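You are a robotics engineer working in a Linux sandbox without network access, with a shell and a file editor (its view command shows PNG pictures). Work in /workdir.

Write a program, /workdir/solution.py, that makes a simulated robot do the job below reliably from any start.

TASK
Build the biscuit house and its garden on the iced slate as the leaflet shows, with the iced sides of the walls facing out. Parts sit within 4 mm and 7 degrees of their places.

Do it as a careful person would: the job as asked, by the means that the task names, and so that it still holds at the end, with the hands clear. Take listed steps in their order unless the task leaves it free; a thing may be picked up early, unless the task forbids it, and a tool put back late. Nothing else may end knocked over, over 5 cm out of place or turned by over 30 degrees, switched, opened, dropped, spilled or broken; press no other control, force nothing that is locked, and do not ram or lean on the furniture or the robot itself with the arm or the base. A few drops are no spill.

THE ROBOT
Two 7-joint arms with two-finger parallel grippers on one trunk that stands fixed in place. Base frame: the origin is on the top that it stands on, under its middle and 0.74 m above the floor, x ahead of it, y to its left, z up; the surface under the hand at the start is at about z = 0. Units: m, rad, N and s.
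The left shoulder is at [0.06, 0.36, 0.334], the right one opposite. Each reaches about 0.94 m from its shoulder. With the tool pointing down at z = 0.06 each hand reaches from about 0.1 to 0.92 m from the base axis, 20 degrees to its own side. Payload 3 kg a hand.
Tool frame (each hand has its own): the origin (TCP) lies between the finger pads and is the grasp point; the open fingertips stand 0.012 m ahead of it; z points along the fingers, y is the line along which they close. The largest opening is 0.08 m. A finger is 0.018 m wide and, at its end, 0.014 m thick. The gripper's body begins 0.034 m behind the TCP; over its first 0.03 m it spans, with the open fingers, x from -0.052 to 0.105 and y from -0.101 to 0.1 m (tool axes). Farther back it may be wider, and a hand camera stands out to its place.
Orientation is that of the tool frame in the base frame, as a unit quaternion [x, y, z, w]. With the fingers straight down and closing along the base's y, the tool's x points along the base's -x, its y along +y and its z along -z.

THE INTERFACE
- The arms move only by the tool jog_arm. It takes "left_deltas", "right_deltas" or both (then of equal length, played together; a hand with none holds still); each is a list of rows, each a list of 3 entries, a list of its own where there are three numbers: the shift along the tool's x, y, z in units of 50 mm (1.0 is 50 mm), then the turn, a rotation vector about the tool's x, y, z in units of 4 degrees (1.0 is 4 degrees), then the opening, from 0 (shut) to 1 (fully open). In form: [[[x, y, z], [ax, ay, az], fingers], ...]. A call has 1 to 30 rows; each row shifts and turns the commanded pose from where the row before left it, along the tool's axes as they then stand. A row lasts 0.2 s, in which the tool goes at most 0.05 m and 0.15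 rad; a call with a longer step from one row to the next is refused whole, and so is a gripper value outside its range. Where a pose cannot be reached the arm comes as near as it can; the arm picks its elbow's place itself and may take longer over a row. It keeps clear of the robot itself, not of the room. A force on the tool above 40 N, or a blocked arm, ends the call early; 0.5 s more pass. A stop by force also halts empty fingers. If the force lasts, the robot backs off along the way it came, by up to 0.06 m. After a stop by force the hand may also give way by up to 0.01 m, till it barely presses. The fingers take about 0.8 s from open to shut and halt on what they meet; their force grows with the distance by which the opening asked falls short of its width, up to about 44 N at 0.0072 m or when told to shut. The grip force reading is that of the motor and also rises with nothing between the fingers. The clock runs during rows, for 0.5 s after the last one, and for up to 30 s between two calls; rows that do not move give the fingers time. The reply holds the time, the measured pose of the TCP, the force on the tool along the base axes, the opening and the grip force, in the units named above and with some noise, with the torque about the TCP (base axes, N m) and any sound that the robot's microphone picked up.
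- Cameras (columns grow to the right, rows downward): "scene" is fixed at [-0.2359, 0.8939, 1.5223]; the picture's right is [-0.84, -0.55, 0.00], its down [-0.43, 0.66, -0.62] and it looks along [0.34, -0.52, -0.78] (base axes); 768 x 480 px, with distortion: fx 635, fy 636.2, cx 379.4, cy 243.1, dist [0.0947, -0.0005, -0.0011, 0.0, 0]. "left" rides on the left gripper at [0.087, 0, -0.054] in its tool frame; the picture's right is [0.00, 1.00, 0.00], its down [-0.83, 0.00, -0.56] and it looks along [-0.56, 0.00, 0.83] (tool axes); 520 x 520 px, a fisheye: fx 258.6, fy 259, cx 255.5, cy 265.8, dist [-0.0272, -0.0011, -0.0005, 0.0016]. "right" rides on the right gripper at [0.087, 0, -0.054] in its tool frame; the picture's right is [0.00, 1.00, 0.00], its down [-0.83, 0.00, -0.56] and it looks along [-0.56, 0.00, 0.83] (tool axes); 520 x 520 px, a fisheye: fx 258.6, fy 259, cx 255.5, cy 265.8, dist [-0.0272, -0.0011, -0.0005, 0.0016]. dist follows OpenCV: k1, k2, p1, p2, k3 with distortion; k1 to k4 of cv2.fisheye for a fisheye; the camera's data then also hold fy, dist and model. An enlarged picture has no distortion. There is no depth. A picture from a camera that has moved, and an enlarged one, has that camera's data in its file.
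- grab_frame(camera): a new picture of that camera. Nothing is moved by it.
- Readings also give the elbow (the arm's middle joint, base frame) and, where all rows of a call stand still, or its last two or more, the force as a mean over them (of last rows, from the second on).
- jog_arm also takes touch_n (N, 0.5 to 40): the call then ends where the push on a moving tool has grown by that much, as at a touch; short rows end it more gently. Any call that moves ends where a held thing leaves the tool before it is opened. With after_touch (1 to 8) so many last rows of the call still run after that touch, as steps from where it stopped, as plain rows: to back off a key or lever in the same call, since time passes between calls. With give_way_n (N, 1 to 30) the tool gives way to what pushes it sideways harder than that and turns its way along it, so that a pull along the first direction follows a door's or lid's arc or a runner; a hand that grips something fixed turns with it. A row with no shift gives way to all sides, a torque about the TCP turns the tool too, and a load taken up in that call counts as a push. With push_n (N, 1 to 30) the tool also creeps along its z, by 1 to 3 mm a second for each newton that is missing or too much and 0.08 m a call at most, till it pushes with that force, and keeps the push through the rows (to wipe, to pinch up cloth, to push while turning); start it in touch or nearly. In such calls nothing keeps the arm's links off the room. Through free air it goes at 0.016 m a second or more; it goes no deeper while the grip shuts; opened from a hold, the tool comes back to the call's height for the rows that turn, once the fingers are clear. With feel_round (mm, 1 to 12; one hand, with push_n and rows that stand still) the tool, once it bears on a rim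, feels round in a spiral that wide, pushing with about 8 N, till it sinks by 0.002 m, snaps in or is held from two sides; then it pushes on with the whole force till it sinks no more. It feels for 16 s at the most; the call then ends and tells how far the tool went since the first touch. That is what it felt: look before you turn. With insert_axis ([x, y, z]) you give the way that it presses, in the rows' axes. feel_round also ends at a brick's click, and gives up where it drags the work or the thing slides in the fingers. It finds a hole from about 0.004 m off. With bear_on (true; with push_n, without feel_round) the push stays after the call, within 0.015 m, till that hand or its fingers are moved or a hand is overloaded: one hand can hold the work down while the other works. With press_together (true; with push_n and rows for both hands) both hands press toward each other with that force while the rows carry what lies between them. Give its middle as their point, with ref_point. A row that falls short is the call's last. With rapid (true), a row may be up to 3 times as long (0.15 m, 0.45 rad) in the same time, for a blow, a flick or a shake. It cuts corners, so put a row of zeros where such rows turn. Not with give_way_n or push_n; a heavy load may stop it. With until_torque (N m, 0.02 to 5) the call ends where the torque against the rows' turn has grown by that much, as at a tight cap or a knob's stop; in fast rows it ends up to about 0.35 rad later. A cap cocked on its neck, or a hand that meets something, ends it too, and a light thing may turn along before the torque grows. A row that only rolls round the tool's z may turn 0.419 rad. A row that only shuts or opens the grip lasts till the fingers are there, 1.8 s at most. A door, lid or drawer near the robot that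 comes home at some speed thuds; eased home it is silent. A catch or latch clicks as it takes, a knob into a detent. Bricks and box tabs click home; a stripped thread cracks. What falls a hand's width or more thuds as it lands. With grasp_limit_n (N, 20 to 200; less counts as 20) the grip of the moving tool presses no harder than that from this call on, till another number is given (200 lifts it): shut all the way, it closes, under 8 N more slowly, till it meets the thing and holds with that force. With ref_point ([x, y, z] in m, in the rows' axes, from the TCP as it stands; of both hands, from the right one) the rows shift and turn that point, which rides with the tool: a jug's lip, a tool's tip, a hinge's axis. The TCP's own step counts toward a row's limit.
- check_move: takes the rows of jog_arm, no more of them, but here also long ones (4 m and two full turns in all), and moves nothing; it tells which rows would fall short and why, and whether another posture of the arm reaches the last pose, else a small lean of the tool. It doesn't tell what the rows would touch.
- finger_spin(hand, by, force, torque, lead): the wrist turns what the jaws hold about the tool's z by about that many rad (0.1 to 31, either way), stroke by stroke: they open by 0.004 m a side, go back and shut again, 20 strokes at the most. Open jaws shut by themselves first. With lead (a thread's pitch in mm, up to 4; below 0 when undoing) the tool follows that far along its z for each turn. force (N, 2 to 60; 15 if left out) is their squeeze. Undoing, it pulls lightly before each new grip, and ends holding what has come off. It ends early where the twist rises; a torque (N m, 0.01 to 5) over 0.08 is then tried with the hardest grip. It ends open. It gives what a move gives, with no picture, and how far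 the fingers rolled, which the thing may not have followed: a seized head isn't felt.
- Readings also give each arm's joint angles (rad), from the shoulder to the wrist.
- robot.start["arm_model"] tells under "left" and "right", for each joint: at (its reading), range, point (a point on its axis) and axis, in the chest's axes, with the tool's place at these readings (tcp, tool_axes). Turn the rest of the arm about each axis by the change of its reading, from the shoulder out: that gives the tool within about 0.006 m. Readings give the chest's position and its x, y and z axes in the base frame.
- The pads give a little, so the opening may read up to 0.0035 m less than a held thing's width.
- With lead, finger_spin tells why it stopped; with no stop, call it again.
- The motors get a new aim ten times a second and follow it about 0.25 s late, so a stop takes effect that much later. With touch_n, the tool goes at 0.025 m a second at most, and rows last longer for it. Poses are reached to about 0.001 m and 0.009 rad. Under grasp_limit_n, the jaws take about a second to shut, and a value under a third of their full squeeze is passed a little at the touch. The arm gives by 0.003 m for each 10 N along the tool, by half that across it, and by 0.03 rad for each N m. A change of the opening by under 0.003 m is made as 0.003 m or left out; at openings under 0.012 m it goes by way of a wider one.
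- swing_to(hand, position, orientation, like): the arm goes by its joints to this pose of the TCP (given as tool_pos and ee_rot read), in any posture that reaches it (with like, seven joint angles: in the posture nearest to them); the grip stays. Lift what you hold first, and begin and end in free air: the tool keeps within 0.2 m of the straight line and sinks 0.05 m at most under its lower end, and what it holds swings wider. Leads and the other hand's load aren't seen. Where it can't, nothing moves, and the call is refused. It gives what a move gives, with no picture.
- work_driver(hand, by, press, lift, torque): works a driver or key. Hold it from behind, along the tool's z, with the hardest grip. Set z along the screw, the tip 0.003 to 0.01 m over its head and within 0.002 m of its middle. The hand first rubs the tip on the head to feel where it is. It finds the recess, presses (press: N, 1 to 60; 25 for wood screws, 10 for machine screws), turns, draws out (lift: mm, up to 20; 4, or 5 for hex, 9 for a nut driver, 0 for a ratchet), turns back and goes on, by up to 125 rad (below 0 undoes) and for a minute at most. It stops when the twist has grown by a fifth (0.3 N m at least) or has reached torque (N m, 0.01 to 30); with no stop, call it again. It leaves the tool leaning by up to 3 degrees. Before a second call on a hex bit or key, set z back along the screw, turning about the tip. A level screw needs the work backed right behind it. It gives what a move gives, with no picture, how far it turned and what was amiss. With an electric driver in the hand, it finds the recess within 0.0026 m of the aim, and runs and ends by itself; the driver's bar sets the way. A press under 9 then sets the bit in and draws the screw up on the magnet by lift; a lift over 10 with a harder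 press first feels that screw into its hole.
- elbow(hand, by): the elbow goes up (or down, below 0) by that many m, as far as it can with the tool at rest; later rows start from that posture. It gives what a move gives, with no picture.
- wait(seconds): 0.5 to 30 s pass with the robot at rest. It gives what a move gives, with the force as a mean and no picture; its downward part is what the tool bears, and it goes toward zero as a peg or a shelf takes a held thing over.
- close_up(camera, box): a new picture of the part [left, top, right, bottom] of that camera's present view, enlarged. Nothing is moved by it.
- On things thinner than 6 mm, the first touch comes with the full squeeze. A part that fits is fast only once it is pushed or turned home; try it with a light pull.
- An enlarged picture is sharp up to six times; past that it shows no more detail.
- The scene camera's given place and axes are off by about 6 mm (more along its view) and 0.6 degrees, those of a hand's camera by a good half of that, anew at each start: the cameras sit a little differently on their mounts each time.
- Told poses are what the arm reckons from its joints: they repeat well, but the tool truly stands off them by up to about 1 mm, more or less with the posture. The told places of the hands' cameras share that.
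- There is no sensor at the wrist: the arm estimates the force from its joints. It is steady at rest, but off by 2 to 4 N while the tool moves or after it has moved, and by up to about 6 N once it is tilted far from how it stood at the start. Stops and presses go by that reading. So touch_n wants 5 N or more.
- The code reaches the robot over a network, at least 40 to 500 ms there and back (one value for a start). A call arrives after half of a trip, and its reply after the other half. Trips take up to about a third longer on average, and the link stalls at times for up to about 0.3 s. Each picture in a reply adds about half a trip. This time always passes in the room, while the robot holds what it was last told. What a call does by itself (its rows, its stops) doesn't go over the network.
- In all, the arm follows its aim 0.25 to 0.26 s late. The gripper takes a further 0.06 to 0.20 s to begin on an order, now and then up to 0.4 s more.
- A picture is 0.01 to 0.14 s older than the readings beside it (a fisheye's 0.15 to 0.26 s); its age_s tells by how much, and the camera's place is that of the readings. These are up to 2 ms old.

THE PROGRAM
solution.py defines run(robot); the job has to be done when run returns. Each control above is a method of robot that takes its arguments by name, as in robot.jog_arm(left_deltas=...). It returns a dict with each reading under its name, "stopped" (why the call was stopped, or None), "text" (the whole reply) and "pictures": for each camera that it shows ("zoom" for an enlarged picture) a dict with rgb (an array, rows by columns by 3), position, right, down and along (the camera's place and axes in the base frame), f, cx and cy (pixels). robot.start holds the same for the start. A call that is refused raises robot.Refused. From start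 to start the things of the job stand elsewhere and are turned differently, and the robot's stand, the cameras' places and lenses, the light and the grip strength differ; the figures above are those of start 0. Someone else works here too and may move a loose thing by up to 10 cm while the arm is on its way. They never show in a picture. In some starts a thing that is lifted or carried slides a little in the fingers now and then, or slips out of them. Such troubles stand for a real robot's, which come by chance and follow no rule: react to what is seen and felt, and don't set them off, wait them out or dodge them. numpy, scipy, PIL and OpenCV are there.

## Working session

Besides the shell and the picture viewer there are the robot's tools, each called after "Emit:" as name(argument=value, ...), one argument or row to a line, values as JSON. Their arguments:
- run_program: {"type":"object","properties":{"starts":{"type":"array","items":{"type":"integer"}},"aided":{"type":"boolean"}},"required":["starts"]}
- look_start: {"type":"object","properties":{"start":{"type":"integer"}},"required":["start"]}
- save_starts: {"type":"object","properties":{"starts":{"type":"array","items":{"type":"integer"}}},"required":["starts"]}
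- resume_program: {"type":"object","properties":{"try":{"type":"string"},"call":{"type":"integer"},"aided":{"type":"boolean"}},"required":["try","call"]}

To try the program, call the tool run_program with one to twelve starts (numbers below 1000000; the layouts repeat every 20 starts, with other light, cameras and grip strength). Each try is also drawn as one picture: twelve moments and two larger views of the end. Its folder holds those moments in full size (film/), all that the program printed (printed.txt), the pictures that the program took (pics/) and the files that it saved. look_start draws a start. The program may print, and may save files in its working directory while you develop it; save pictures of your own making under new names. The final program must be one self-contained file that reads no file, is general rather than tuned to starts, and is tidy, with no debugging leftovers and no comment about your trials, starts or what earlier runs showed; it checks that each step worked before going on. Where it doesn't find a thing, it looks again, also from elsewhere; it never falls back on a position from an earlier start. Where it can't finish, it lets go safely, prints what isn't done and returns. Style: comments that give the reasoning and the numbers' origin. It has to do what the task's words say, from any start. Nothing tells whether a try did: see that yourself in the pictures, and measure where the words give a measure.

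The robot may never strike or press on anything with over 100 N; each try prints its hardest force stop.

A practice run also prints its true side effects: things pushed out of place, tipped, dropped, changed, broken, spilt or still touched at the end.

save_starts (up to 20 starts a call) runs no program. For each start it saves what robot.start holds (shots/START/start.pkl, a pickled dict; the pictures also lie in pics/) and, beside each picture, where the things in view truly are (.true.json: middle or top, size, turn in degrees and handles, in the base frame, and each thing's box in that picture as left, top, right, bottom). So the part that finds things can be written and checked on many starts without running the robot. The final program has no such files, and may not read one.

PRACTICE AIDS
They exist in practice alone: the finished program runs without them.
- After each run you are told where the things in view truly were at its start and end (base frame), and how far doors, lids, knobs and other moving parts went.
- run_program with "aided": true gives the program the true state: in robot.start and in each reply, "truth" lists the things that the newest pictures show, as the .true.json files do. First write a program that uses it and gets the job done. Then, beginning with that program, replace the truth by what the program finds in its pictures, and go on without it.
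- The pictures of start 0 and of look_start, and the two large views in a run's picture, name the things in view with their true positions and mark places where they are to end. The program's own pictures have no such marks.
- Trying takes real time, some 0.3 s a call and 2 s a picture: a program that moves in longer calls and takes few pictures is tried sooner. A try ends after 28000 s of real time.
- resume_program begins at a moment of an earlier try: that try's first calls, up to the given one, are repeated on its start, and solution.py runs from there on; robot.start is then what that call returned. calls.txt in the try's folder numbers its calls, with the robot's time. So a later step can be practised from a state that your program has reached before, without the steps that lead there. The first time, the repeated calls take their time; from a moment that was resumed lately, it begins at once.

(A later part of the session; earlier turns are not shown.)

```bash
cd /workdir && cat src/a_head.py src/b_shapes.py
```

```text
"""Builds the biscuit house and its garden on the iced slate, in the leaflet's order.

The hand cameras are first calibrated on the slate. Every part is then found by its colour,
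measured by fitting its outline, taken with a grasp that suits both its rack and its place,
measured again in the fingers together with the slate, and lowered under a force guard.
Lengths are in m, angles in rad, poses are 4x4 matrices in the base frame.
"""
import functools
import heapq
import itertools
import math
from math import pi, radians

import cv2
import numpy as np
from numpy.linalg import inv, norm
from scipy.ndimage import maximum_filter1d
from scipy.optimize import least_squares
from scipy.spatial.transform import Rotation

HANDS = ("left", "right")
OTHER = {"left": "right", "right": "left"}
X, Y, Z = np.eye(3)


class Trouble(Exception):
    """A step did not work; the caller looks again and retries."""


class Impasse(Trouble):
    """There is nothing left to try, unless a new look shows things otherwise."""


def note(*words):
    pass


keep = show = note


# ---------------------------------------------------------------- poses

def shift(x=0.0, y=0.0, z=0.0):
    T = np.eye(4)
    T[:3, 3] = x, y, z
    return T


def turn(rotvec):
    T = np.eye(4)
    T[:3, :3] = Rotation.from_rotvec(rotvec).as_matrix()
    return T


def planar(x, y, z, yaw=0.0):
    return shift(x, y, z) @ turn(yaw * Z)


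def raised(pose, height):
    return shift(z=height) @ pose


def apply(T, points):
    return np.asarray(points, float) @ T[:3, :3].T + T[:3, 3]


def rotvec_of(T):
    return Rotation.from_matrix(T[:3, :3]).as_rotvec()


def yaw_of(T):
    return math.atan2(T[1, 0], T[0, 0])


def unit(v):
    return v / (norm(v, axis=-1, keepdims=True) + 1e-12)


def level(heading):
    return np.array([math.cos(heading), math.sin(heading), 0.0])


def tool_down(heading, lean=0.0):
    """Fingers down, the camera looking along `heading`; a lean above 0 tips the wrist that way."""
    return turn(heading * Z) @ turn((pi + lean) * Y)


def nudge(six):
    """The pose for a shift (first three numbers) and a rotation vector (last three)."""
    return shift(*six[:3]) @ turn(six[3:])


def blend(A, B, share):
    """The pose that lies so far on the straight way from A to B."""
    T = A @ turn(share * rotvec_of(inv(A) @ B))
    T[:3, 3] += share * (B[:3, 3] - A[:3, 3])
    return T


def apart(A, B):
    """Distance and angle between two poses."""
    return norm(A[:3, 3] - B[:3, 3]), norm(rotvec_of(inv(A) @ B))


def is_within(errors, limits):
    return all(error < limit for error, limit in zip(errors, limits))


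# ---------------------------------------------------------------- solids, for clearance and sight

class Solids:
    """Boxes and upright cylinders: a pose, half sizes and a flag for round ones each."""

    def __init__(self, poses=(), halves=(), rounds=()):
        self.poses = np.reshape(poses, (-1, 4, 4))
        self.halves = np.reshape(halves, (-1, 3))
        self.rounds = np.array(rounds, bool)

    def __add__(self, other):
        return Solids(np.r_[self.poses, other.poses], np.r_[self.halves, other.halves],
                      np.r_[self.rounds, other.rounds])

    def at(self, T):
        return Solids(T @ self.poses, self.halves, self.rounds)

    def grown(self, by):
        return Solids(self.poses, self.halves + by, self.rounds)

    def only(self, keep):
        return Solids(self.poses[keep], self.halves[keep], self.rounds[keep])

    def near(self, point, reach):
        return self.only(self.distances(point[None])[:, 0] < reach)

    def beyond(self, point, reach):
        return self.only(self.distances(point[None])[:, 0] >= reach)

    def above(self, height):
        """The solids that reach higher than this."""
        return self.only(self.poses[:, 2, 3] + (np.abs(self.poses[:, 2, :3]) * self.halves).sum(1) > height)

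    def _local(self, points):
        return (points - self.poses[:, None, :3, 3]) @ self.poses[:, :3, :3]

    def distances(self, points):
        """Signed distance of every point (columns) from every solid (rows)."""
        local = np.abs(self._local(points))
        local[self.rounds, :, 0] = np.hypot(local[self.rounds, :, 0], local[self.rounds, :, 1])
        local[self.rounds, :, 1] = 0
        over = local - self.halves[:, None]
        x, y, z = over[..., 0], over[..., 1], over[..., 2]
        out = np.sqrt(np.maximum(x, 0) ** 2 + np.maximum(y, 0) ** 2 + np.maximum(z, 0) ** 2)
        return out + np.minimum(np.maximum(np.maximum(x, y), z), 0)

    def distance(self, points):
        flat = np.reshape(points, (-1, 3))
        return self.distances(flat).min(0, initial=1.0).reshape(np.shape(points)[:-1])

    def hide(self, eye, points, grow=0.001):
        """Which points are hidden from the eye (slab test; the last 2 mm of a ray don't count)."""
        start = self._local(eye[None])
        step = self._local(points - 0.002 * unit(points - eye)) - start + 1e-12
        half = self.halves[:, None] + grow
        a, b = (-half - start) / step, (half - start) / step
        enter, leave = np.minimum(a, b).max(2), np.maximum(a, b).min(2)
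        return ((enter < leave) & (enter < 1) & (leave > 0)).any(0)

    def skin(self, spacing):
        """Points all over the solids' faces."""
        out = []
        for T, half, is_round in zip(self.poses, self.halves, self.rounds):
            axes = [np.linspace(-1, 1, int(2 * h / spacing) + 2) for h in half]
            grid = np.stack(np.meshgrid(*axes), -1).reshape(-1, 3)
            grid = grid[np.abs(grid).max(1) > 0.999]
            if is_round:
                grid[:, :2] /= np.maximum(norm(grid[:, :2], axis=1, keepdims=True), 1)
            out.append(apply(T, grid * half))
        return np.concatenate(out)


def box(x, y, z, is_round=False):
    """A box from its ranges; a single number r stands for -r to r."""
    spans = np.array([(-s, s) if np.isscalar(s) else sorted(s) for s in (x, y, z)], float)
    return Solids([shift(*spans.mean(1))], [np.diff(spans)[:, 0] / 2], [is_round])


def post(radius, z):
    return box(radius, radius, z, True)


def union(solids):
    return sum(solids, Solids())


# The hand in its tool frame, measured on one hand with the other's camera. It lies within the
# robot's data (body from 0.034 behind the TCP, x -0.052 to 0.105, y +-0.101).
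PALM = box(0.024, 0.101, (-0.034, -0.055)) + box(0.031, 0.102, (-0.055, -0.100))
HAND_BODY = union([
    PALM,
    box((-0.053, -0.024), 0.019, (-0.042, -0.084)),                             # box on its back
    box((0.074, 0.110), 0.016, (-0.046, -0.084)),                               # camera
    box((0.030, 0.075), 0.010, (-0.066, -0.100)),                               # camera stalk
    box(0.046, 0.095, (-0.100, -0.150))])                                       # flange
PAD_MIDDLE, PAD_END = 0.0035, 0.012     # the pads run from -0.005 to 0.012 along the tool
MAX_GAP = 0.08


def fingers(gap):
    """Both fingers: a pad 16 mm thick, then a shank that slants outwards."""
    steps = [(0.009, 0.0, 0.016, (-0.005, PAD_END)), (0.010, 0.008, 0.022, (-0.014, -0.005)),
             (0.011, 0.011, 0.027, (-0.034, -0.014))]
    return union(box(x, (side * (gap / 2 + a), side * (gap / 2 + b)), z)
                 for side in (1, -1) for x, a, b, z in steps)


@functools.cache
def finger_skin(gap, spacing=0.004):
    return fingers(gap).skin(spacing)


BODY_SKIN = HAND_BODY.skin(0.009)
COARSE_BODY_SKIN = HAND_BODY.skin(0.035)


# ---------------------------------------------------------------- the parts

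class Mesh:
    """Lofts (stacks of anticlockwise rings) with points along their edges, to predict outlines."""

    def __init__(self, lofts, spacing=0.002):
        self.faces = []
        for rings in map(np.array, lofts):
            self.faces += [rings[0][::-1], rings[-1]]
            for low, high in zip(rings, rings[1:]):
                self.faces += [np.array([low[i - 1], low[i], high[i], high[i - 1]])
                               for i in range(len(low))]
        edges = {}
        for face in self.faces:
            normal = unit(np.cross(face, np.roll(face, -1, 0)).sum(0))
            for a, b in zip(face, np.roll(face, -1, 0)):
                edges.setdefault(tuple(sorted([tuple(a), tuple(b)])), []).append(normal)
        rows = []
        for (a, b), normals in edges.items():
            a, b = np.array(a), np.array(b)
            n = max(1, round(norm(b - a) / spacing))
            rows += [[a + (b - a) * (i + 0.5) / n, unit(b - a), *normals] for i in range(n)]
        self.points, self.tangents, self.normals_a, self.normals_b = np.swapaxes(rows, 0, 1)


def lathe(profile, section=(1.0,) * 24):
    """Rings for (radius, height) pairs; `section` scales the radius round the circle."""
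    angles = np.arange(len(section)) * 2 * pi / len(section)
    ring = np.c_[np.cos(angles) * section, np.sin(angles) * section, 0 * angles]
    return [r * ring + z * Z for r, z in profile]


def slab(right_half, thickness):
    """An upright biscuit from the right half of its outline (x, z)."""
    outline = list(right_half) + [(-x, z) for x, z in reversed(right_half) if x > 0]
    return [[(x, y, z) for x, z in outline] for y in (thickness / 2, -thickness / 2)]


class Kind:
    """What is known of one sort of part. Its frame has the origin under its middle and z up;
    the icing of a wall or gable is on its -y side.

    grips: (frame between the pads, width there, cost). turns: the angles about its z that leave it
    looking the same. leans: those of the tool, in degrees, that suit it. rack: what holds it on its
    board, so high above that as `rest` says; a part without one may lie about anywhere. pinches: for
    a part that 20 N would dent, by how much the opening falls short of its width, try by try.
    """

    def __init__(self, name, colours, lofts, solids, grips, turns, leans, rack=None, rest=0.0, pinches=()):
        self.name, self.colours, self.mesh, self.solids = name, colours, Mesh(lofts), solids
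        self.grips, self.turns, self.leans, self.pinches = grips, turns, np.radians(leans), pinches
        self.is_loose, self.is_round = rack is None, len(turns) > 6
        self.rack, self.rest = rack or Solids(), rest
        self.skin = solids.skin(0.012)
        self.middle = (self.mesh.points.max(0) + self.mesh.points.min(0)) / 2
        self.radius = norm(self.mesh.points - self.middle, axis=1).max()
        # It is looked for near its top, where neighbours hide least of it.
        self.slice = 0.008 if self.is_loose else 0.8 * self.mesh.points[:, 2].max()

    def rack_under(self, pose):
        return self.rack.at(pose) if is_upright(pose) else Solids()


def is_upright(pose):
    return pose[2, 2] > math.cos(radians(4))


def around(n):
    return np.arange(n) * 2 * pi / n


def grips(headings, height, width, x=0.0, cost=0.0):
    return [(planar(x, 0, height, heading), width, cost + 10 * abs(x)) for heading in headings]


def rails(half_length):
    return box(half_length, 0.009, (0, 0.008))


# All sizes below were read off close-ups from several sides, to about 0.3 mm.
ROOF_PITCH = radians(35)
GABLE_OUTLINE = [(0.050, 0), (0.050, 0.036), (0.065, 0.0445), (0.0695, 0.051), (0.0655, 0.0545),
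                 (0.0605, 0.048), (0.003, 0.088)]
HOOK_ROOT, HOOK_WIDTH = (0.0625, 0.0466), 0.0053       # where a gable's hook leaves its slope
GABLE_SOLIDS = union([box(0.050, 0.003, (0, 0.055)), box(0.0695, 0.003, (0.040, 0.0545))] + [
    box((0, side * 0.069), 0.003, (-0.030, 0)).at(shift(z=0.089) @ turn(side * ROOF_PITCH * Y))
    for side in (1, -1)])
FENCE_OUTLINE = [(0.025, 0)] + [(0.025 - 0.00625 * i, 0.032 if i % 2 else 0.027) for i in range(5)]
STAR_SECTION = (1.0, 0.925, 0.832, 0.795, 0.832, 0.925) * 6     # every 10 degrees, a point on +x
TIP_SECTION = (0.855, 0.875, 0.95, 1.0, 0.95, 0.875) * 8        # a valley on +x
STAR_THICKNESS = 0.011
ALONG_X = turn(pi / 2 * Y)
WIDE_LEANS, SMALL_LEANS = range(-30, 60, 10), range(-30, 40, 10)
# The pads press with 2 to 4 N for each mm. At about 3 N the jaws may snap shut with their full force,
# so a grip stays well under that (the first two tries only centre the part) or goes straight past it.
LIGHT_PINCH, FIRM_PINCH = (-0.0015, -0.0005, 0.0005), (0.0027,)


def gable(name):
    # It is taken near its top; by a shoulder only from the other hand, whose palm covers the top.
    return Kind(name, "biscuit", [slab(GABLE_OUTLINE, 0.006)], GABLE_SOLIDS,
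                [g for x in (0, -0.02, 0.02, -0.057, 0.057)
                 for g in grips(around(2), 0.078 - 0.6 * abs(x), 0.006, x, 1250 * x * x)],
                [0.0], range(-40, 50, 10), rails(0.03))


def star(name, radius):
    # It is best taken across two valleys, where flat pads centre it; else it may turn in the grip.
    askew = [a for i, a in enumerate(around(24)) if i % 4]
    return Kind(name, "green", [lathe([(radius, 0), (radius, STAR_THICKNESS)], STAR_SECTION)],
                post(0.92 * radius, (0, STAR_THICKNESS)),
                grips(around(6), 0.0105, 1.73 * radius) + grips(askew, 0.0105, 1.97 * radius, cost=2.0),
                around(6), WIDE_LEANS)


def roll_grips(x, cost=0.0):
    # Where the palm lacks room, the hand is tilted round the roll.
    return [(shift(x, 0, 0.007) @ turn(tilt * X) @ planar(0, 0, 0.005, heading), 0.014, cost + 2 * abs(tilt))
            for tilt in np.radians([0, -10, 10]) for heading in around(2)]


DOOR_GABLE, WINDOW_GABLE = gable("door gable"), gable("round window gable")
WALL = Kind("wall", "biscuit", [slab([(0.046, 0), (0.046, 0.052)], 0.006)], box(0.046, 0.003, (0, 0.052)),
            [g for x in (0, -0.015, 0.015, -0.03, 0.03) for g in grips(around(2), 0.046, 0.006, x, 600 * x * x)],
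            [0.0], SMALL_LEANS, rails(0.03))
PANELS = DOOR_GABLE, WINDOW_GABLE, WALL
KNOB = 0.017        # the height of the middle of a roof's red knob
ROOF = Kind("roof", "chocolate",
            [[[(0.035, -0.065, z), (0.035, 0.065, z), (-0.035, 0.065, z), (-0.035, -0.065, z)]
              for z in (0, 0.006)]],
            box(0.035, 0.065, (0, 0.006)) + post(0.009, (0.006, 0.026)),
            grips(around(8), KNOB, 0.0172), around(2), (-30, -15, 0, 15, 30),
            box(0.035, 0.065, (-0.008, 0)), rest=0.008, pinches=FIRM_PINCH)
# Points and tangents of the four scalloped lines of icing on a roof, which show better than its edges.
ROOF_PIPING = np.swapaxes([[(side * (x + 0.004 * math.sin(a % pi)), 0.02 * a / pi, 0.0065),
                            unit(np.array([side * 0.004 * math.cos(a % pi), 0.02 / pi, 0]))]
                           for side in (1, -1) for x in (0.016, 0.028) for a in np.arange(-23.5, 24) * pi / 8], 0, 1)
ROLL_RESTS = 0.04       # it lies on two rests, so far from its middle
ROLL = Kind("wafer roll", "wafer",
            [[apply(shift(z=0.007) @ ALONG_X, r) for r in lathe([(0.007, -0.06), (0.007, 0.06)])]],
            post(0.007, (-0.06, 0.06)).at(shift(z=0.007) @ ALONG_X),
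            [g for x in (0, -0.012, 0.012, -0.024, 0.024) for g in roll_grips(x, 3500 * x * x)], around(2), WIDE_LEANS,
            union(box(0.004, 0.013, (-0.007, 0.005)).at(shift(x)) for x in (-ROLL_RESTS, ROLL_RESTS)),
            rest=0.007, pinches=LIGHT_PINCH)
STICK = Kind("chocolate stick", "chocolate", [lathe([(0.004, 0), (0.004, 0.071), (0.003, 0.072)])],
             post(0.004, (0, 0.072)), grips(around(12), 0.058, 0.008) + grips(around(12), 0.036, 0.008, cost=1.5),
             around(12), SMALL_LEANS, post(0.011, (0, 0.015)))
STARS = [star("large star", 0.0285), star("medium star", 0.02375), star("small star", 0.019),
         star("tiny star", 0.01425)]
# The tip has eight ribs and, like a star, sits best with a valley towards each pad. Beside a board's
# edge the fingers may have to take it higher up, where they hold less of it.
TIP = Kind("meringue tip", "meringue",
           [lathe([(0.011, 0), (0.011, 0.017)], TIP_SECTION) + lathe([(0.010, 0.0171), (0.001, 0.033)], (1.0,) * 48)],
           post(0.010, (0, 0.020)) + post(0.006, (0.020, 0.033)),
           [g for height, cost in ((0.0105, 0.0), (0.015, 0.7), (0.020, 2.5))
            for askew, width in ((0, 0.019), (-1, 0.020), (1, 0.020), (2, 0.0205))
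            for g in grips(around(8) + askew * pi / 16, height, width, cost=cost + 3 * abs(askew))],
           around(16), WIDE_LEANS, pinches=LIGHT_PINCH)
SNOWMAN = Kind("snowman", "sugar red chocolate",
               [lathe([(0.0135, 0), (0.0135, 0.018), (0.011, 0.023), (0.010, 0.026), (0.010, 0.0365),
                       (0.0078, 0.040), (0.007, 0.0401), (0.006, 0.048)])],
               post(0.0135, (0, 0.024)) + post(0.010, (0.024, 0.040)) + post(0.007, (0.040, 0.048)),
               grips(around(12), 0.035, 0.020) + grips(around(12), 0.014, 0.027, cost=1.5), around(12), WIDE_LEANS)
# A fence is taken by its ends, askew where room is short: across its faces the palm would meet the roof.
FENCE = Kind("fence", "wafer", [slab(FENCE_OUTLINE, 0.006)], box(0.025, 0.003, (0, 0.032)),
             [g for a in np.radians([0, -10, 10, -20, 20]) for height in (0.0235, 0.028)
              for g in grips(around(2) + pi / 2 + a, height, 0.050, cost=5 * abs(a) + 100 * (height - 0.0235))],
             around(2), range(-30, 35, 5), rails(0.018))

# The slate's frame: origin under its middle, x along its long side, the fences on its -y side.
SLATE_HALF, SLATE_TOP = (0.130, 0.100), 0.012
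ICING_HALF, ICING_TOP = (0.1253, 0.0954), 0.015
SEAT = 0.016        # the floor of the grooves and sockets
HOUSE, FLOOR_HALF, RAIL_TOP = (-0.042, 0.026), (0.0429, 0.0465), 0.025
SOCKET, SOCKET_TOP, SOCKET_BORE = (0.090, 0.030), 0.028, 0.0042
RING, RING_TOP, RING_BORE = (0.085, -0.062), 0.021, 0.0142
FENCE_SLOTS, FENCE_SLOT_HALF, FENCE_RAIL_TOP = [(-0.088, -0.080), (0.004, -0.080)], (0.0253, 0.0032), 0.023
SLATE_SOLIDS = union([box(*SLATE_HALF, (0, ICING_TOP)),
                      box(0.056, 0.059, (ICING_TOP, RAIL_TOP)).at(shift(*HOUSE)),
                      post(0.011, (ICING_TOP, SOCKET_TOP)).at(shift(*SOCKET)),
                      post(0.019, (ICING_TOP, RING_TOP)).at(shift(*RING))]
                     + [box(0.031, 0.009, (ICING_TOP, FENCE_RAIL_TOP)).at(shift(*s)) for s in FENCE_SLOTS])
BOARD_HALF, BOARD_TOP = (0.140, 0.130), 0.010


HOVER = 0.012       # a held part is measured so far above the mouth of its place
STICK_TOP = SEAT + 0.072


class Place:
    """Where a part belongs on the slate, and its way there: it is measured at the first pose,
    lined up 3 mm over the mouth, which lies `depth` above its seat, and let go `drop` above that."""

    def __init__(self, kind, pose, depth, drop=0.0):
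        self.kind, self.pose = kind, pose
        self.part, self.is_done = None, False       # what sits there, and whether it sits well enough
        self.way = [raised(pose, height) for height in (depth + HOVER, depth + 0.003, drop)]
        self.is_slot = abs(pose[2, 3] - SEAT) < 1e-6
        self.is_in_tree = math.dist(pose[:2, 3], SOCKET) < 1e-6
        self.failures = []      # the arms and grasps with which it could not be filled
        self.mendings = self.shoves = 0
        self.is_deferred = False        # behind the other places of its step


def wall_place(house, side):
    # A wall has only 0.5 mm of play between the gables, whose edges are 60 mm high there. So it
    # goes down between them askew, which leaves 3 mm, and is straightened over its groove.
    place = Place(WALL, house @ planar(side * 0.0466, 0, 0, side * pi / 2), RAIL_TOP - SEAT)
    askew = house @ planar(side * 0.028, 0, 0, side * pi / 2 + radians(23))
    place.way[:1] = [raised(askew, 0.095), raised(askew, 0.020)]
    return place


def roof_place(house, side):
    # A roof's lower edge rests in the corner of the gables' hooks, which are 8 mm high. It comes
    # down 3 mm uphill of them, and is let go 1 mm from them and 1 mm above the gables.
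    slope = house @ shift(side * 0.0605, 0, 0.048) @ turn(side * ROOF_PITCH * Y)
    place = Place(ROOF, slope @ shift(-side * 0.035), 0)
    place.way = [place.pose @ shift(-side * uphill, 0, above)
                 for uphill, above in ((0.003, 0.018), (0.003, 0.004), (0.001, 0.001))]
    return place


def tree_place(kind, tier):
    # The palm, 48 mm above a held star's underside, must stay 4 mm over the stick's top:
    # the lowest stars slide down the rest by themselves.
    seat = SOCKET_TOP + tier * STAR_THICKNESS
    return Place(kind, shift(*SOCKET, seat), STICK_TOP - seat, max(0.0007, STICK_TOP - 0.044 - seat))


def leaflet():
    """The places in the order of the leaflet's steps 2 to 10 (step 1 is the slate itself)."""
    house, groove = shift(*HOUSE, SEAT), RAIL_TOP - SEAT
    return [[Place(WINDOW_GABLE, house @ planar(0, 0.0501, 0, pi), groove),
             Place(DOOR_GABLE, house @ planar(0, -0.0501, 0), groove)],
            [wall_place(house, side) for side in (1, -1)],
            [roof_place(house, side) for side in (1, -1)],
            # The roll lies in the notch between the roofs; the fingertips must stay above them.
            [Place(ROLL, house @ planar(0, 0, 0.0888, pi / 2), 0.005, 0.003)],
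            [Place(STICK, shift(*SOCKET, SEAT), SOCKET_TOP - SEAT)],
            *([tree_place(kind, tier)] for tier, kind in enumerate(STARS + [TIP])),
            [Place(FENCE, shift(*slot, SEAT), FENCE_RAIL_TOP - SEAT) for slot in FENCE_SLOTS]
            + [Place(SNOWMAN, shift(*RING, SEAT), RING_TOP - SEAT)]]
```

```bash
cd /workdir && cat src/i_grasps.py src/e_arm.py
```

```text
# ---------------------------------------------------------------- choosing a grasp

APPROACH = 0.06         # the hand looks at a part from so far above its grasp
FINGER_ROOMS = (0.005, 0.0), (0.003, 1.0)   # between an open pad and the part on the way to it, and its cost
RELEASE_ROOM = 0.004    # the same, after letting go
# A hand that takes a part from the other comes from so far away, so wide open, and no nearer to it than this.
STAND_OFF, TAKING_GAP, HAND_ROOM = 0.08, 0.03, 0.018


def backed_off(tool, distance):
    """The tool lifted as steeply as it can be without moving along the line on which it closes."""
    return shift(*distance * unit(Z - tool[2, 1] * tool[:3, 1])) @ tool


def fingertip_depth(tool):
    """How far the lowest corner of a fingertip lies under the middle of the pads."""
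    return -(PAD_END - PAD_MIDDLE) * tool[2, 2] + 0.009 * abs(tool[2, 0])


def slant_cost(tool):
    return 0.75 * math.acos(np.clip(-tool[2, 2], -1, 1)) ** 2 + 0.5 * tool[2, 1] ** 2


def grasps(part, grips):
    """The tool's poses in the part's frame, each with the width there and a cost for its slant."""
    kind, lies = part.kind, part.pose[2, 2] < 0.7
    floor = apply(part.pose, kind.mesh.points)[:, 2].min()
    for frame, width, cost in grips:
        for lean in np.radians(np.arange(-110, 120, 10)) if lies else kind.leans:
            pads = part.pose @ frame @ tool_down(0, lean)
            if not lies:    # a slanting fingertip reaches lower by its corner, so the grasp moves up
                pads = backed_off(pads, fingertip_depth(tool_down(0, lean)) - (PAD_END - PAD_MIDDLE))
            if pads[2, 2] < -0.5 and abs(pads[2, 1]) < 0.6:
                # The fingertips stay 2 mm off the floor. Beside a step they reach only 3 mm past the grip.
                least, most = max(0, floor + 0.002 - pads[2, 3] + fingertip_depth(pads)), fingertip_depth(pads) - 0.003
                for extra, rise in enumerate([least, most] if lies and most > least else [least]):
                    yield (inv(part.pose) @ backed_off(pads, rise) @ shift(z=-PAD_MIDDLE), width,
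                           cost + extra + slant_cost(pads))


def face_holds(kind):
    """A biscuit is taken by its faces, 13 mm in from any long edge. Each hold is a frame at the lowest
    corner of the fingertips, with z out of the biscuit, then the tool's lean, the width and a cost."""
    corners = kind.mesh.faces[1] * [1, 0, 1]
    for a, b in zip(corners, np.roll(corners, -1, 0)):
        for share, lean in itertools.product((0.25, 0.5, 0.75) if norm(b - a) > 0.03 else (), range(-30, 45, 15)):
            edge = shift(*a + share * (b - a)) @ turn(math.atan2(b[2] - a[2], a[0] - b[0]) * Y)
            yield edge @ shift(z=-0.0135), lean, 0.006, abs(share - 0.5)


def edge_holds(face):
    """A wall is taken from over this face, 3 to 7 mm down its long edges; the tool may be tilted."""
    half = WALL.middle[2]
    for x, tilt, lean, depth in itertools.product(np.linspace(-0.036, 0.036, 6), np.radians([0, -7, 7, -15, 15]),
                                                  (0, -7, 7, -15, 15, -30, 30, -45, 45), (0.007, 0.0045, 0.003)):
        yield (shift(x, 0, half) @ face @ turn(tilt * X) @ shift(z=0.003 - depth - half * abs(tilt)), lean, 2 * half,
               4 * abs(tilt) + 4 * shortfall(depth, 0.007))


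def hook_holds(face):
    """Between its foot and its slope a gable is a wedge, which the pads would squeeze out. So they take
    one of its hooks, with their sides 2 mm off the slope; the tool may lean over the gable."""
    for end, lean, depth in itertools.product((1, -1), (0, 10, 20, 30), (0.007, 0.0045)):
        hook = shift(end * HOOK_ROOT[0], 0, HOOK_ROOT[1]) @ turn(end * (ROOF_PITCH - pi / 2) * Y) @ face
        out = 0.002 + depth * math.tan(radians(lean)) + (turn(radians(lean) * Y) @ shift(0.009, 0, PAD_MIDDLE - PAD_END))[0, 3]
        yield hook @ shift(end * out, 0, 0.003 - depth), -end * lean, HOOK_WIDTH, 4 * shortfall(depth, 0.007)


def rim_grasps(part):
    """The grasps for a wall or gable that has fallen."""
    face = turn(-math.copysign(pi / 2, part.pose[2, 1]) * X)
    options = [*face_holds(part.kind), *(edge_holds if part.kind is WALL else hook_holds)(face)]
    for (frame, lean, width, cost), heading in itertools.product(options, around(2)):
        slant = turn(radians(lean) * Y) @ tool_down(heading)
        grasp = frame @ raised(slant, fingertip_depth(slant)) @ shift(z=-PAD_MIDDLE)
        if (part.pose @ grasp)[2, 2] < -0.6:
            yield grasp, width, cost + slant_cost(part.pose @ grasp) + radians(abs(lean))


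def any_grasps(part):
    return rim_grasps(part) if part.kind in PANELS and not part.is_upright else grasps(part, part.kind.grips)


def lying_flat(part):
    """The part's pose after its flat side, if it is a fallen panel, has been turned level."""
    normal = part.pose[:3, 1] * np.sign(part.pose[2, 1])
    tilt = unit(np.cross(normal, Z)) * math.acos(min(1.0, normal[2])) * (part.kind in PANELS)
    return turned(part.kind, part.pose, tilt @ part.pose[:3, :3])


def crowding(tools, gap, solids, own=Solids()):
    """What it costs to have the hand at these poses among the solids; infinite if it would touch.
    `own` is the part that lies between the fingers."""
    solids, cost = solids.near(tools[-1][:3, 3], 0.22), 0.0
    for skin, things, least, wanted in ((finger_skin(round(gap, 3)), solids, 0.001, 0.005),
                                        (BODY_SKIN, solids + own, 0.003, 0.015)):
        gaps = np.inf
        for tool in tools[::-1]:
            gaps = np.minimum(gaps, things.distances(apply(tool, skin)).min(1) - least)
            if gaps.min() < 0:
                return np.inf
        cost += shortfall(gaps, wanted).sum()
    return cost


def column(scene, arm, tools, solids):
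    """The cost and the postures for going down through these poses from above. It costs more where
    this arm has failed before, and on the other arm's side of the bench, since that one has to make way."""
    cost = max(0.0, -arm.side * tools[-1][1, 3] - 0.1) + sum(
        3 for failed, end in scene.dead_ends for tool in tools
        if failed is arm and is_within(apart(tool, end), (0.015, radians(18))))
    for extra, height in enumerate((TRAVEL_HEIGHT, LOW_TRAVEL_HEIGHT)):
        top = raised(tools[0], max(0.03, height - tools[0][2, 3]))
        chain = posture_chain(arm, [top] + tools, solids, arm.other.bodies(PARKING[-1]))
        if chain:
            return cost + chain[0] + 0.5 * extra, chain[1]
    return np.inf, None


class Plan:
    """Which arm takes a part how, and its postures, from the top down, at both ends of the move."""

    def __init__(self, arm, grasp, width, opening, taking, putting=None, sequel=None):
        self.arm, self.grasp, self.width, self.opening = arm, grasp, width, opening
        self.taking, self.putting, self.cost = taking, putting, None
        self.sequel = sequel        # the other arm's plan, if the part is handed over


def cheapest(choices):
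    """The best plan, or None. A choice is a cost with either a plan or further choices, whose costs
    add to it. The cheapest one is always followed up first, so most are never worked out."""
    heap, order = [(0.0, 0, choices)], itertools.count(1)
    while heap:
        cost, _, choice = heapq.heappop(heap)
        if isinstance(choice, Plan):
            choice.cost = cost
            return choice
        for extra, further in choice:
            if np.isfinite(extra):
                heapq.heappush(heap, (cost + extra, next(order), further))
    return None


def doubt(failures, arm, grasp):
    """An arm's grasp that has failed before is chosen less readily."""
    return sum(a is arm and is_within(apart(g, grasp), (0.006, radians(15))) for a, g in failures)


def holds(options):
    """Each grasp with each opening that the fingers may have on their way to it."""
    return ((cost + extra, (grasp, width, min(width + 2 * room, MAX_GAP)))
            for grasp, width, cost in options for room, extra in FINGER_ROOMS)


def plan_move(scene, arms, part, way, failures=(), options=None, held=None):
    """The best plan to take the part and bring it along this way (in the base frame), or None.
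    If it is `held` already (grasp and width), only the putting down is planned. With `options` for
    the grasp, the move doesn't turn the part."""
    strays = union(other.solids for other in scene.parts if other is not part and not other.place)
    if any(strays.distance(apply(pose, part.kind.skin)).min() < 0 for pose in way):
        return None
    solids, fixed, known = scene.solids(without=part) + scene.columns, scene.solids() + MAST, {}

    def once(function, *arguments, key):
        """Turning a round part at its place leads to the same poses again and again."""
        key = function, key[0], (key[1].round(4) + 0).tobytes()
        if key not in known:
            known[key] = function(*arguments)
        return known[key]

    def room_to_take(grasp, width, opening):
        taking = [backed_off(part.pose @ grasp, distance) for distance in (APPROACH, 0.025, 0)]
        yield crowding(taking[1:], opening, solids, part.solids), room_to_put(grasp, width, opening, taking[::2])

    def room_to_put(grasp, width, opening=None, taking=None):
        for angle in [0.0] if options else part.kind.turns:
            putting = [pose @ turn(angle * Z) @ grasp for pose in way]
            cost = slant_cost(putting[-1]) + once(crowding, [backed_off(putting[-1], 0.025)] + putting[1:],
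                                                  width + 2 * RELEASE_ROOM, solids, key=(None, putting[-1]))
            for arm in arms:
                yield (cost + doubt(failures, arm, grasp),
                       postures(arm, grasp, width, opening, taking, [putting[0], putting[-1]]))

    def postures(arm, grasp, width, opening, taking, putting):
        cost, first = once(column, scene, arm, taking, fixed, key=(arm, taking[-1])) if taking else (0.0, None)
        if np.isfinite(cost):
            extra, second = once(column, scene, arm, putting, fixed, key=(arm, putting[-1]))
            yield cost + extra, Plan(arm, grasp, width, opening, first, second)

    return cheapest(room_to_put(*held) if held else
                    ((cost, room_to_take(*hold)) for cost, hold in holds(options or grasps(part, part.kind.grips))))


def plan_handover(scene, arms, part, way, failures):
    """For a fallen wall or gable: the plan by which one hand picks it up (unless it has done so) and
    offers it to the other, whose sequel brings it along this way. Or None."""
    kind, solids, fixed = part.kind, scene.solids(without=part) + scene.columns, scene.solids() + MAST
    sequels = [plan for grasp, width, _ in grasps(Part(kind, np.eye(4)), kind.grips) for arm in arms
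               if not arm.load and (plan := plan_move(scene, [arm], part, way, held=(grasp, width)))]
    skins = np.array([apply(plan.grasp, np.r_[BODY_SKIN[::3], finger_skin(TAKING_GAP, 0.01)]) for plan in sequels])

    def room_to_take(grasp, width, opening):
        taking = [backed_off(part.pose @ grasp, distance) for distance in (APPROACH, 0.025, 0)]
        yield crowding(taking[1:], opening, solids, part.solids), partners((grasp, width, opening), taking[::2])

    def partners(hold, taking=None):
        gaps = (HAND_BODY + fingers(hold[2])).at(hold[0]).distance(skins).min(1) - HAND_ROOM
        costs = np.where(gaps > 0, 2 * shortfall(gaps, 0.02) + [plan.cost / 2 for plan in sequels], np.inf)
        for i in np.argsort(costs)[:4]:
            yield costs[i] + doubt(failures, sequels[i].arm.other, hold[0]), postures(hold, taking, sequels[i])

    def postures(hold, taking, sequel):
        giver = sequel.arm.other
        cost, first = column(scene, giver, taking, fixed) if taking else (0.0, None)
        # The hands meet like a V, each with its wrist towards its own side.
        a, b, vee = hold[0][:3, 2], sequel.grasp[:3, 2], shift(*kind.middle)
        vee[:3, :3] = np.c_[unit(b - a), unit(np.cross(b, a)), -unit(a + b)]
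        for x, y, yaw in itertools.product((0.36, 0.44), (0, -0.15, 0.15), np.radians([0, -30, 30, -60, 60])):
            pose = planar(x, y, TRAVEL_HEIGHT, giver.side * pi / 2 + yaw) @ inv(vee)
            yield (cost + abs(y) + abs(yaw)) / 2, meeting(Plan(giver, *hold, first), sequel, pose)

    def meeting(plan, sequel, pose):
        giver, taker, away = plan.arm, sequel.arm, shift(z=-STAND_OFF)
        offering = posture_chain(giver, [pose @ plan.grasp, pose @ plan.grasp @ away], fixed, taker.bodies(PARKING[-1]))
        taking = offering and posture_chain(taker, [pose @ sequel.grasp @ away, pose @ sequel.grasp], fixed,
                                            giver.bodies(offering[1][0]).beyond((pose @ plan.grasp)[:3, 3], 0.13))
        if taking and min(clearance(giver, offering[1], fixed).min(), clearance(taker, taking[1], fixed).min()) > 0.03:
            plan.putting = offering[1]
            plan.sequel = Plan(taker, sequel.grasp, sequel.width, TAKING_GAP, taking[1], sequel.putting)
            yield (offering[0] + taking[0]) / 4, plan

    if not sequels:
        return None
    for arm in arms:
        if arm.load:
            return cheapest(partners((arm.grasp, arm.gap, arm.gap + 2 * RELEASE_ROOM)))
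    # Only a hand whose palm is off the biscuit's middle leaves room for the other.
    return cheapest((cost, room_to_take(*hold)) for cost, hold in holds(rim_grasps(part))
                    if abs(apply(hold[0], -0.06 * Z)[0]) > 0.04 or hold[0][2, 2] > 0.5)


def plan_shove(scene, arms, part):
    """For a part that lies where no hand fits round it: a plan to move it into the open with a
    fingertip, and the shift. The fingertip pushes from behind, as deep as the plan's width says, or
    (width 0) draws a flat part by its top. The hand slants so that the rest of it stays clear."""
    others, fixed, radius = scene.solids(without=part), scene.solids() + MAST, part.kind.radius
    solids, points = (others + scene.columns).near(part.middle, 0.35), apply(part.pose, part.kind.mesh.points)
    low, tall = solids.above(points[:, 2].min() + 0.002), (others + MAST).above(0.06)
    normal = part.pose[:3, 2] if part.kind in STARS else part.pose[:3, 1] * (part.kind in (*PANELS, FENCE))
    flat = Part(part.kind, lying_flat(part))
    options = [(grasp, width) for grasp, width, cost in any_grasps(flat) if cost < 1.8]
    if not options:
        return None, None
    hands = np.array([apply(flat.pose @ grasp, np.r_[COARSE_BODY_SKIN, finger_skin(round(width + 0.006, 3), 0.05)])
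                      for grasp, width in options[::len(options) // 60 + 1]])
    slants = []     # each with its lowest corner at the origin; a square fingertip pushes straightest
    for heading, lean, tilt in itertools.product(around(24), (0, 15, 30, 40, 50), range(-40, 50, 10)):
        slant, gap = tool_down(heading, radians(lean)) @ turn(radians(tilt) * X), MAX_GAP * bool(tilt)
        corners = apply(slant, finger_skin(gap))
        lowest = corners[corners[:, 2].argmin()]
        slants.append((shift(*-lowest) @ slant, gap, corners - lowest, slant_cost(slant) + abs(math.sin(2 * heading)) / 3))

    def openness(step):
        """Beyond 0.2 from the arms' columns, 0.11 from other tall things and 0.03 from low ones, a hand is
        free. It counts most if some grasps would fit."""
        over = part.middle + step + 0.06 * Z
        return (min(0.2, scene.columns.distance(over)) + min(0.11, tall.distance(over))
                + min(0.03, low.distance(points + step).min())
                + 0.2 * np.sqrt(np.mean(low.distance(hands + step).min(1) > 0.003)))

    def gain(step):
        gaps = np.array([low.distances(points + share * step).min(1) for share in np.linspace(0, 1, 12)])
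        end = part.middle + step
        if (gaps < np.minimum(gaps[0], 0.002) - 0.001).any() or end[1] + 2 * radius > scene.left_edge:
            return 0.0
        return openness(step) - at_first - 0.3 * norm(step) - 0.04 * (scene.floor(end) < scene.floor(part.middle))

    def spots(step):
        forward = unit(step)
        along, aside = ((points - part.middle) @ axis for axis in (forward, np.cross(Z, forward)))
        for side in (0, 1, -1):
            # Pressed ahead of its middle, a part trails behind the fingertip instead of swerving.
            for ahead in (0.4, 0.6) if abs(normal[2]) > 0.95 else ():
                offset = apply(turn(0.8 * side * Z), ahead * min(along.max(), aside.max()) * forward)
                top = ((points - part.middle) @ normal).max() - offset @ normal / normal[2]
                yield ahead + abs(side) / 2, touches(step, part.middle + offset + top * Z, 0)
            if (strip := np.abs(aside - 0.3 * side * radius) < 0.005).any():
                rear = points[strip & (along < along[strip].min() + 0.004)]
                for depth in (0.012, 0.006, 0.004):
                    spot = np.r_[rear[:, :2].mean(0), rear[:, 2].max()] - 0.007 * forward
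                    yield 10 * norm(step) + abs(side) + shortfall(depth, 0.012), touches(step, spot, depth)

    def touches(step, spot, depth):
        frame = planar(*spot, math.atan2(step[1], step[0]))
        for slant, gap, corners, cost in slants if solids.distance(spot - depth * Z) > 0.001 else ():
            tip = corners[corners[:, 2] < depth + 0.0005]
            x, y, _ = tip[tip[:, 0] > tip[:, 0].max() - 0.001].mean(0) if depth else tip.mean(0)
            yield cost, room(frame @ shift(-x, -y, -depth) @ slant, step, depth, gap)

    def room(tool, step, depth, gap):
        tools = [raised(tool, APPROACH)] + [shift(*share * step) @ tool for share in np.linspace(0, 1, 8)]
        if solids.distance(apply(tool, COARSE_BODY_SKIN)).min() > 0.003 \
                and part.solids.distance(apply(tool, finger_skin(gap))).min() > (0.002 if depth else -0.002):
            yield crowding(tools, gap, solids), postures(tools[:2] + tools[-1:], depth, gap)

    def postures(tools, depth, gap):
        for arm in arms:
            cost, chain = column(scene, arm, tools, fixed)
            yield cost, Plan(arm, inv(part.pose) @ tools[1], depth, gap, chain)

    at_first = openness(np.zeros(3))
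    ways = [step for length in (0.03, 0.06, 0.10, 0.15)
            for step in sorted((length * level(heading) for heading in around(24)), key=gain)[-3:]]
    for step in sorted(ways, key=gain, reverse=True):
        if gain(step) > 0.005 and (plan := cheapest(spots(step))):
            return plan, step
    return None, None

# ---------------------------------------------------------------- the robot's controls

ROW_SHIFT, ROW_TURN = 0.05, radians(4)      # the units of jog_arm's rows
FAST, SLOW, CREEP = 0.03, 0.004, 0.001      # m per row of 0.2 s
GUARD = 7.0         # N; the force reading wanders by up to 4 N while the arm moves
GRIP_FORCE = 20     # N; the lowest limit there is, as everything here is food
NO_LIMIT = 200      # only without a limit do the jaws go straight to the opening asked
FIRM = 4.0          # N; under this, the motor's reading does not tell whether something is held


class Arm:
    """One arm's state and its moves. Moves are made relative to the measured pose, which takes
    out the offset of about 1 mm between the commanded pose and the reached one."""

    def __init__(self, hand, robot, arms):
        self.hand, self.robot, self.arms = hand, robot, arms
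        self.kinematics = Kinematics(hand, robot.start)
        self.side = np.sign(self.kinematics.shoulder[1])
        self.read(robot.start)
        self.eye = Eye(robot.start["pictures"][hand], self.pose)
        self.opening = min(self.gap, MAX_GAP)
        self.load = None        # the part in the fingers
        self.grasp = None       # the tool's pose in that part's frame
        self.hold = None        # the fingers' gap and force when they took it

    @property
    def other(self):
        return self.arms[OTHER[self.hand]]

    def read(self, reply):
        if self.hand + "_tool_pos" in reply:
            self.pose = shift(*reply[self.hand + "_tool_pos"])
            self.pose[:3, :3] = Rotation.from_quat(reply[self.hand + "_ee_rot"]).as_matrix()
            self.joints = np.array(reply[self.hand + "_joint angles"], float)
            self.gap = float(reply[self.hand + "_finger_gap"])
            self.squeeze = float(reply[self.hand + "_finger_force"])

    def call(self, control, **arguments):
        reply = getattr(self.robot, control)(**arguments)
        for arm in self.arms.values():
            arm.read(reply)
        for arm in self.arms.values():
            if arm.load and (arm.is_slack() or "left the tool" in (reply.get("stopped") or "")):
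                arm.lose()
        return reply

    def is_slack(self):
        """Whether the fingers have lost their hold. A star that turns in them gets thinner, but not by half."""
        gap, squeeze = self.hold
        return self.gap < gap / 2 or squeeze > FIRM and self.squeeze < FIRM / 5

    def lose(self):
        name, self.load = self.load.kind.name, None
        raise Trouble("the %s slipped out of the fingers" % name)

    def bodies(self, joints=None):
        """Hand and links as solids; a link's sphere becomes a cube a little smaller than it."""
        tools, spheres = self.kinematics.forward(self.joints if joints is None else joints)
        links = Solids([shift(*c) for c in spheres[0]], np.outer(0.9 * RADII, np.ones(3)), 0 * RADII)
        return (HAND_BODY + fingers(self.gap)).at(tools[0]) + links

    def rows(self, poses, pace):
        """Rows along straight pieces through these poses; a turn counts with a lever of 0.1 m.
        The robot rounds each row to 0.1 mm, so what is rounded off is made up for in the next."""
        rows, last = [], self.pose
        for start, end in zip([self.pose] + poses, poses):
            length, angle = apart(start, end)
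            count = math.ceil(max(length / pace, angle / min(10 * pace, 0.14), 1e-6))
            for i in range(1, count + 1):
                step = inv(last) @ blend(start, end, i / count)
                offset, rotvec = step[:3, 3].round(4), rotvec_of(step).round(3)
                last = last @ shift(*offset) @ turn(rotvec)
                rows.append([(offset / ROW_SHIFT).tolist(), (rotvec / ROW_TURN).tolist(), self.opening / MAX_GAP])
        return rows

    def move(self, *poses, pace=FAST, guard=None):
        """Goes through the poses; tells whether it got to the last one without being stopped."""
        rows = self.rows(list(poses), pace)
        options = {"touch_n": guard} if guard else {}
        for first in range(0, len(rows), 30):
            reply = self.call("jog_arm", **{self.hand + "_deltas": rows[first:first + 30]}, **options)
            if reply["stopped"]:
                note("stopped", self.hand, reply["stopped"], np.round(self.pose[:3, 3] - poses[-1][:3, 3], 4))
                if "on something" in reply["stopped"]:
                    raise Trouble("the %s arm leant on something" % self.hand)
                return False
        length, angle = apart(self.pose, poses[-1])
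        return length < 0.006 and angle < radians(3)

    def settle(self, pose, within=0.0004):
        """Removes what is left of the error. The joints stick and slip by about 0.3 mm, so a whole
        correction would overshoot."""
        for _ in range(3):
            if is_within(apart(self.pose, pose), (within, radians(0.35))):
                break
            self.move(blend(self.pose, pose, 0.7), pace=SLOW)

    def feel_in(self):
        """Presses a jammed part down in a spiral of 2 mm, until it finds its slot and is home."""
        still = [[0, 0, 0], [0, 0, 0], self.opening / MAX_GAP]
        reply = self.call("jog_arm", **{self.hand + "_deltas": [still] * 2}, push_n=6, feel_round=2,
                          insert_axis=(-self.pose[2, :3]).tolist())
        note("  felt", reply["text"].splitlines()[-2:])

    def swing(self, joints):
        """Goes to a posture by the joints; gives False if the robot finds no way there."""
        pose, before = self.kinematics.forward(joints)[0][0], self.joints
        try:
            reply = self.call("swing_to", hand=self.hand, position=pose[:3, 3].tolist(), like=joints.tolist(),
                              orientation=Rotation.from_matrix(pose[:3, :3]).as_quat().tolist())
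        except self.robot.Refused as refusal:
            note("refused", refusal, self.hand, self.joints, joints, self.other.joints)
            return False
        if "left the tool" in (reply["stopped"] or ""):     # a part that was given up has fallen at last
            return self.swing(joints)
        if reply["stopped"]:
            back = np.clip(before - self.joints, -0.08, 0.08)
            self.move(self.kinematics.forward(self.joints + back)[0][0])
            raise Trouble("the %s arm was stopped on its way" % self.hand)
        return True

    def rest(self):
        """Arm and fingers still creep by up to 1 mm for half a second after a move."""
        self.call("wait", seconds=0.5)

    def set_fingers(self, opening):
        self.opening = float(np.clip(opening, 0, MAX_GAP))
        still = [[0, 0, 0], [0, 0, 0], self.opening / MAX_GAP]
        self.call("jog_arm", **{self.hand + "_deltas": [still] * 4}, grasp_limit_n=NO_LIMIT if opening else GRIP_FORCE)

    def set_exactly(self, opening):
        """Sets a small opening to about 0.2 mm, in free air. The jaws move by whole millimetres, but
        a stroke of over 40 mm ends anywhere within half a millimetre, so that is repeated until it
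        suits. The gap reads in steps of up to 0.4 mm, so it is read at several openings."""
        for i in range(40):
            self.set_fingers(MAX_GAP - 0.001 * (i % 5))
            misses = []
            for wider in (0.004, 0.011, 0.007, 0):
                self.set_fingers(opening + wider)
                misses.append(self.gap - self.opening)
                if abs(np.mean(misses)) > 0.00006 + 0.00001 * i + 0.00025 / len(misses):
                    break
            else:
                note("  exact", i, np.round(1000 * np.array(misses), 2))
                return

    def pinch(self, openings):
        """Closes the fingers to each of these openings in turn; they make no steps under 3 mm."""
        for opening in openings:
            if self.opening < opening + 0.003:
                self.set_fingers(self.opening + 0.003)
            self.set_fingers(opening)
            note("  pinch", opening, self.gap, self.squeeze)

    def open_wide(self):
        """Takes the fingers out of the middle of the camera's picture."""
        if self.opening < MAX_GAP:
            self.set_fingers(MAX_GAP)

    def snap(self, points=None):
        """A picture, enlarged to these points unless they fill most of the fisheye anyway."""
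        box = None if points is None else self.eye.box_round(points, self.pose)
        if box is None or box[2] - box[0] > 360:
            picture = self.call("grab_frame", camera=self.hand)["pictures"][self.hand]
        else:
            picture = self.call("close_up", camera=self.hand, box=box)["pictures"]["zoom"]
        own_hand = (PALM + fingers(self.gap)).at(self.pose)
        return View(picture, self.eye, own_hand + self.bodies().beyond(self.pose[:3, 3], 0.25) + MAST
                    + self.other.bodies())
```

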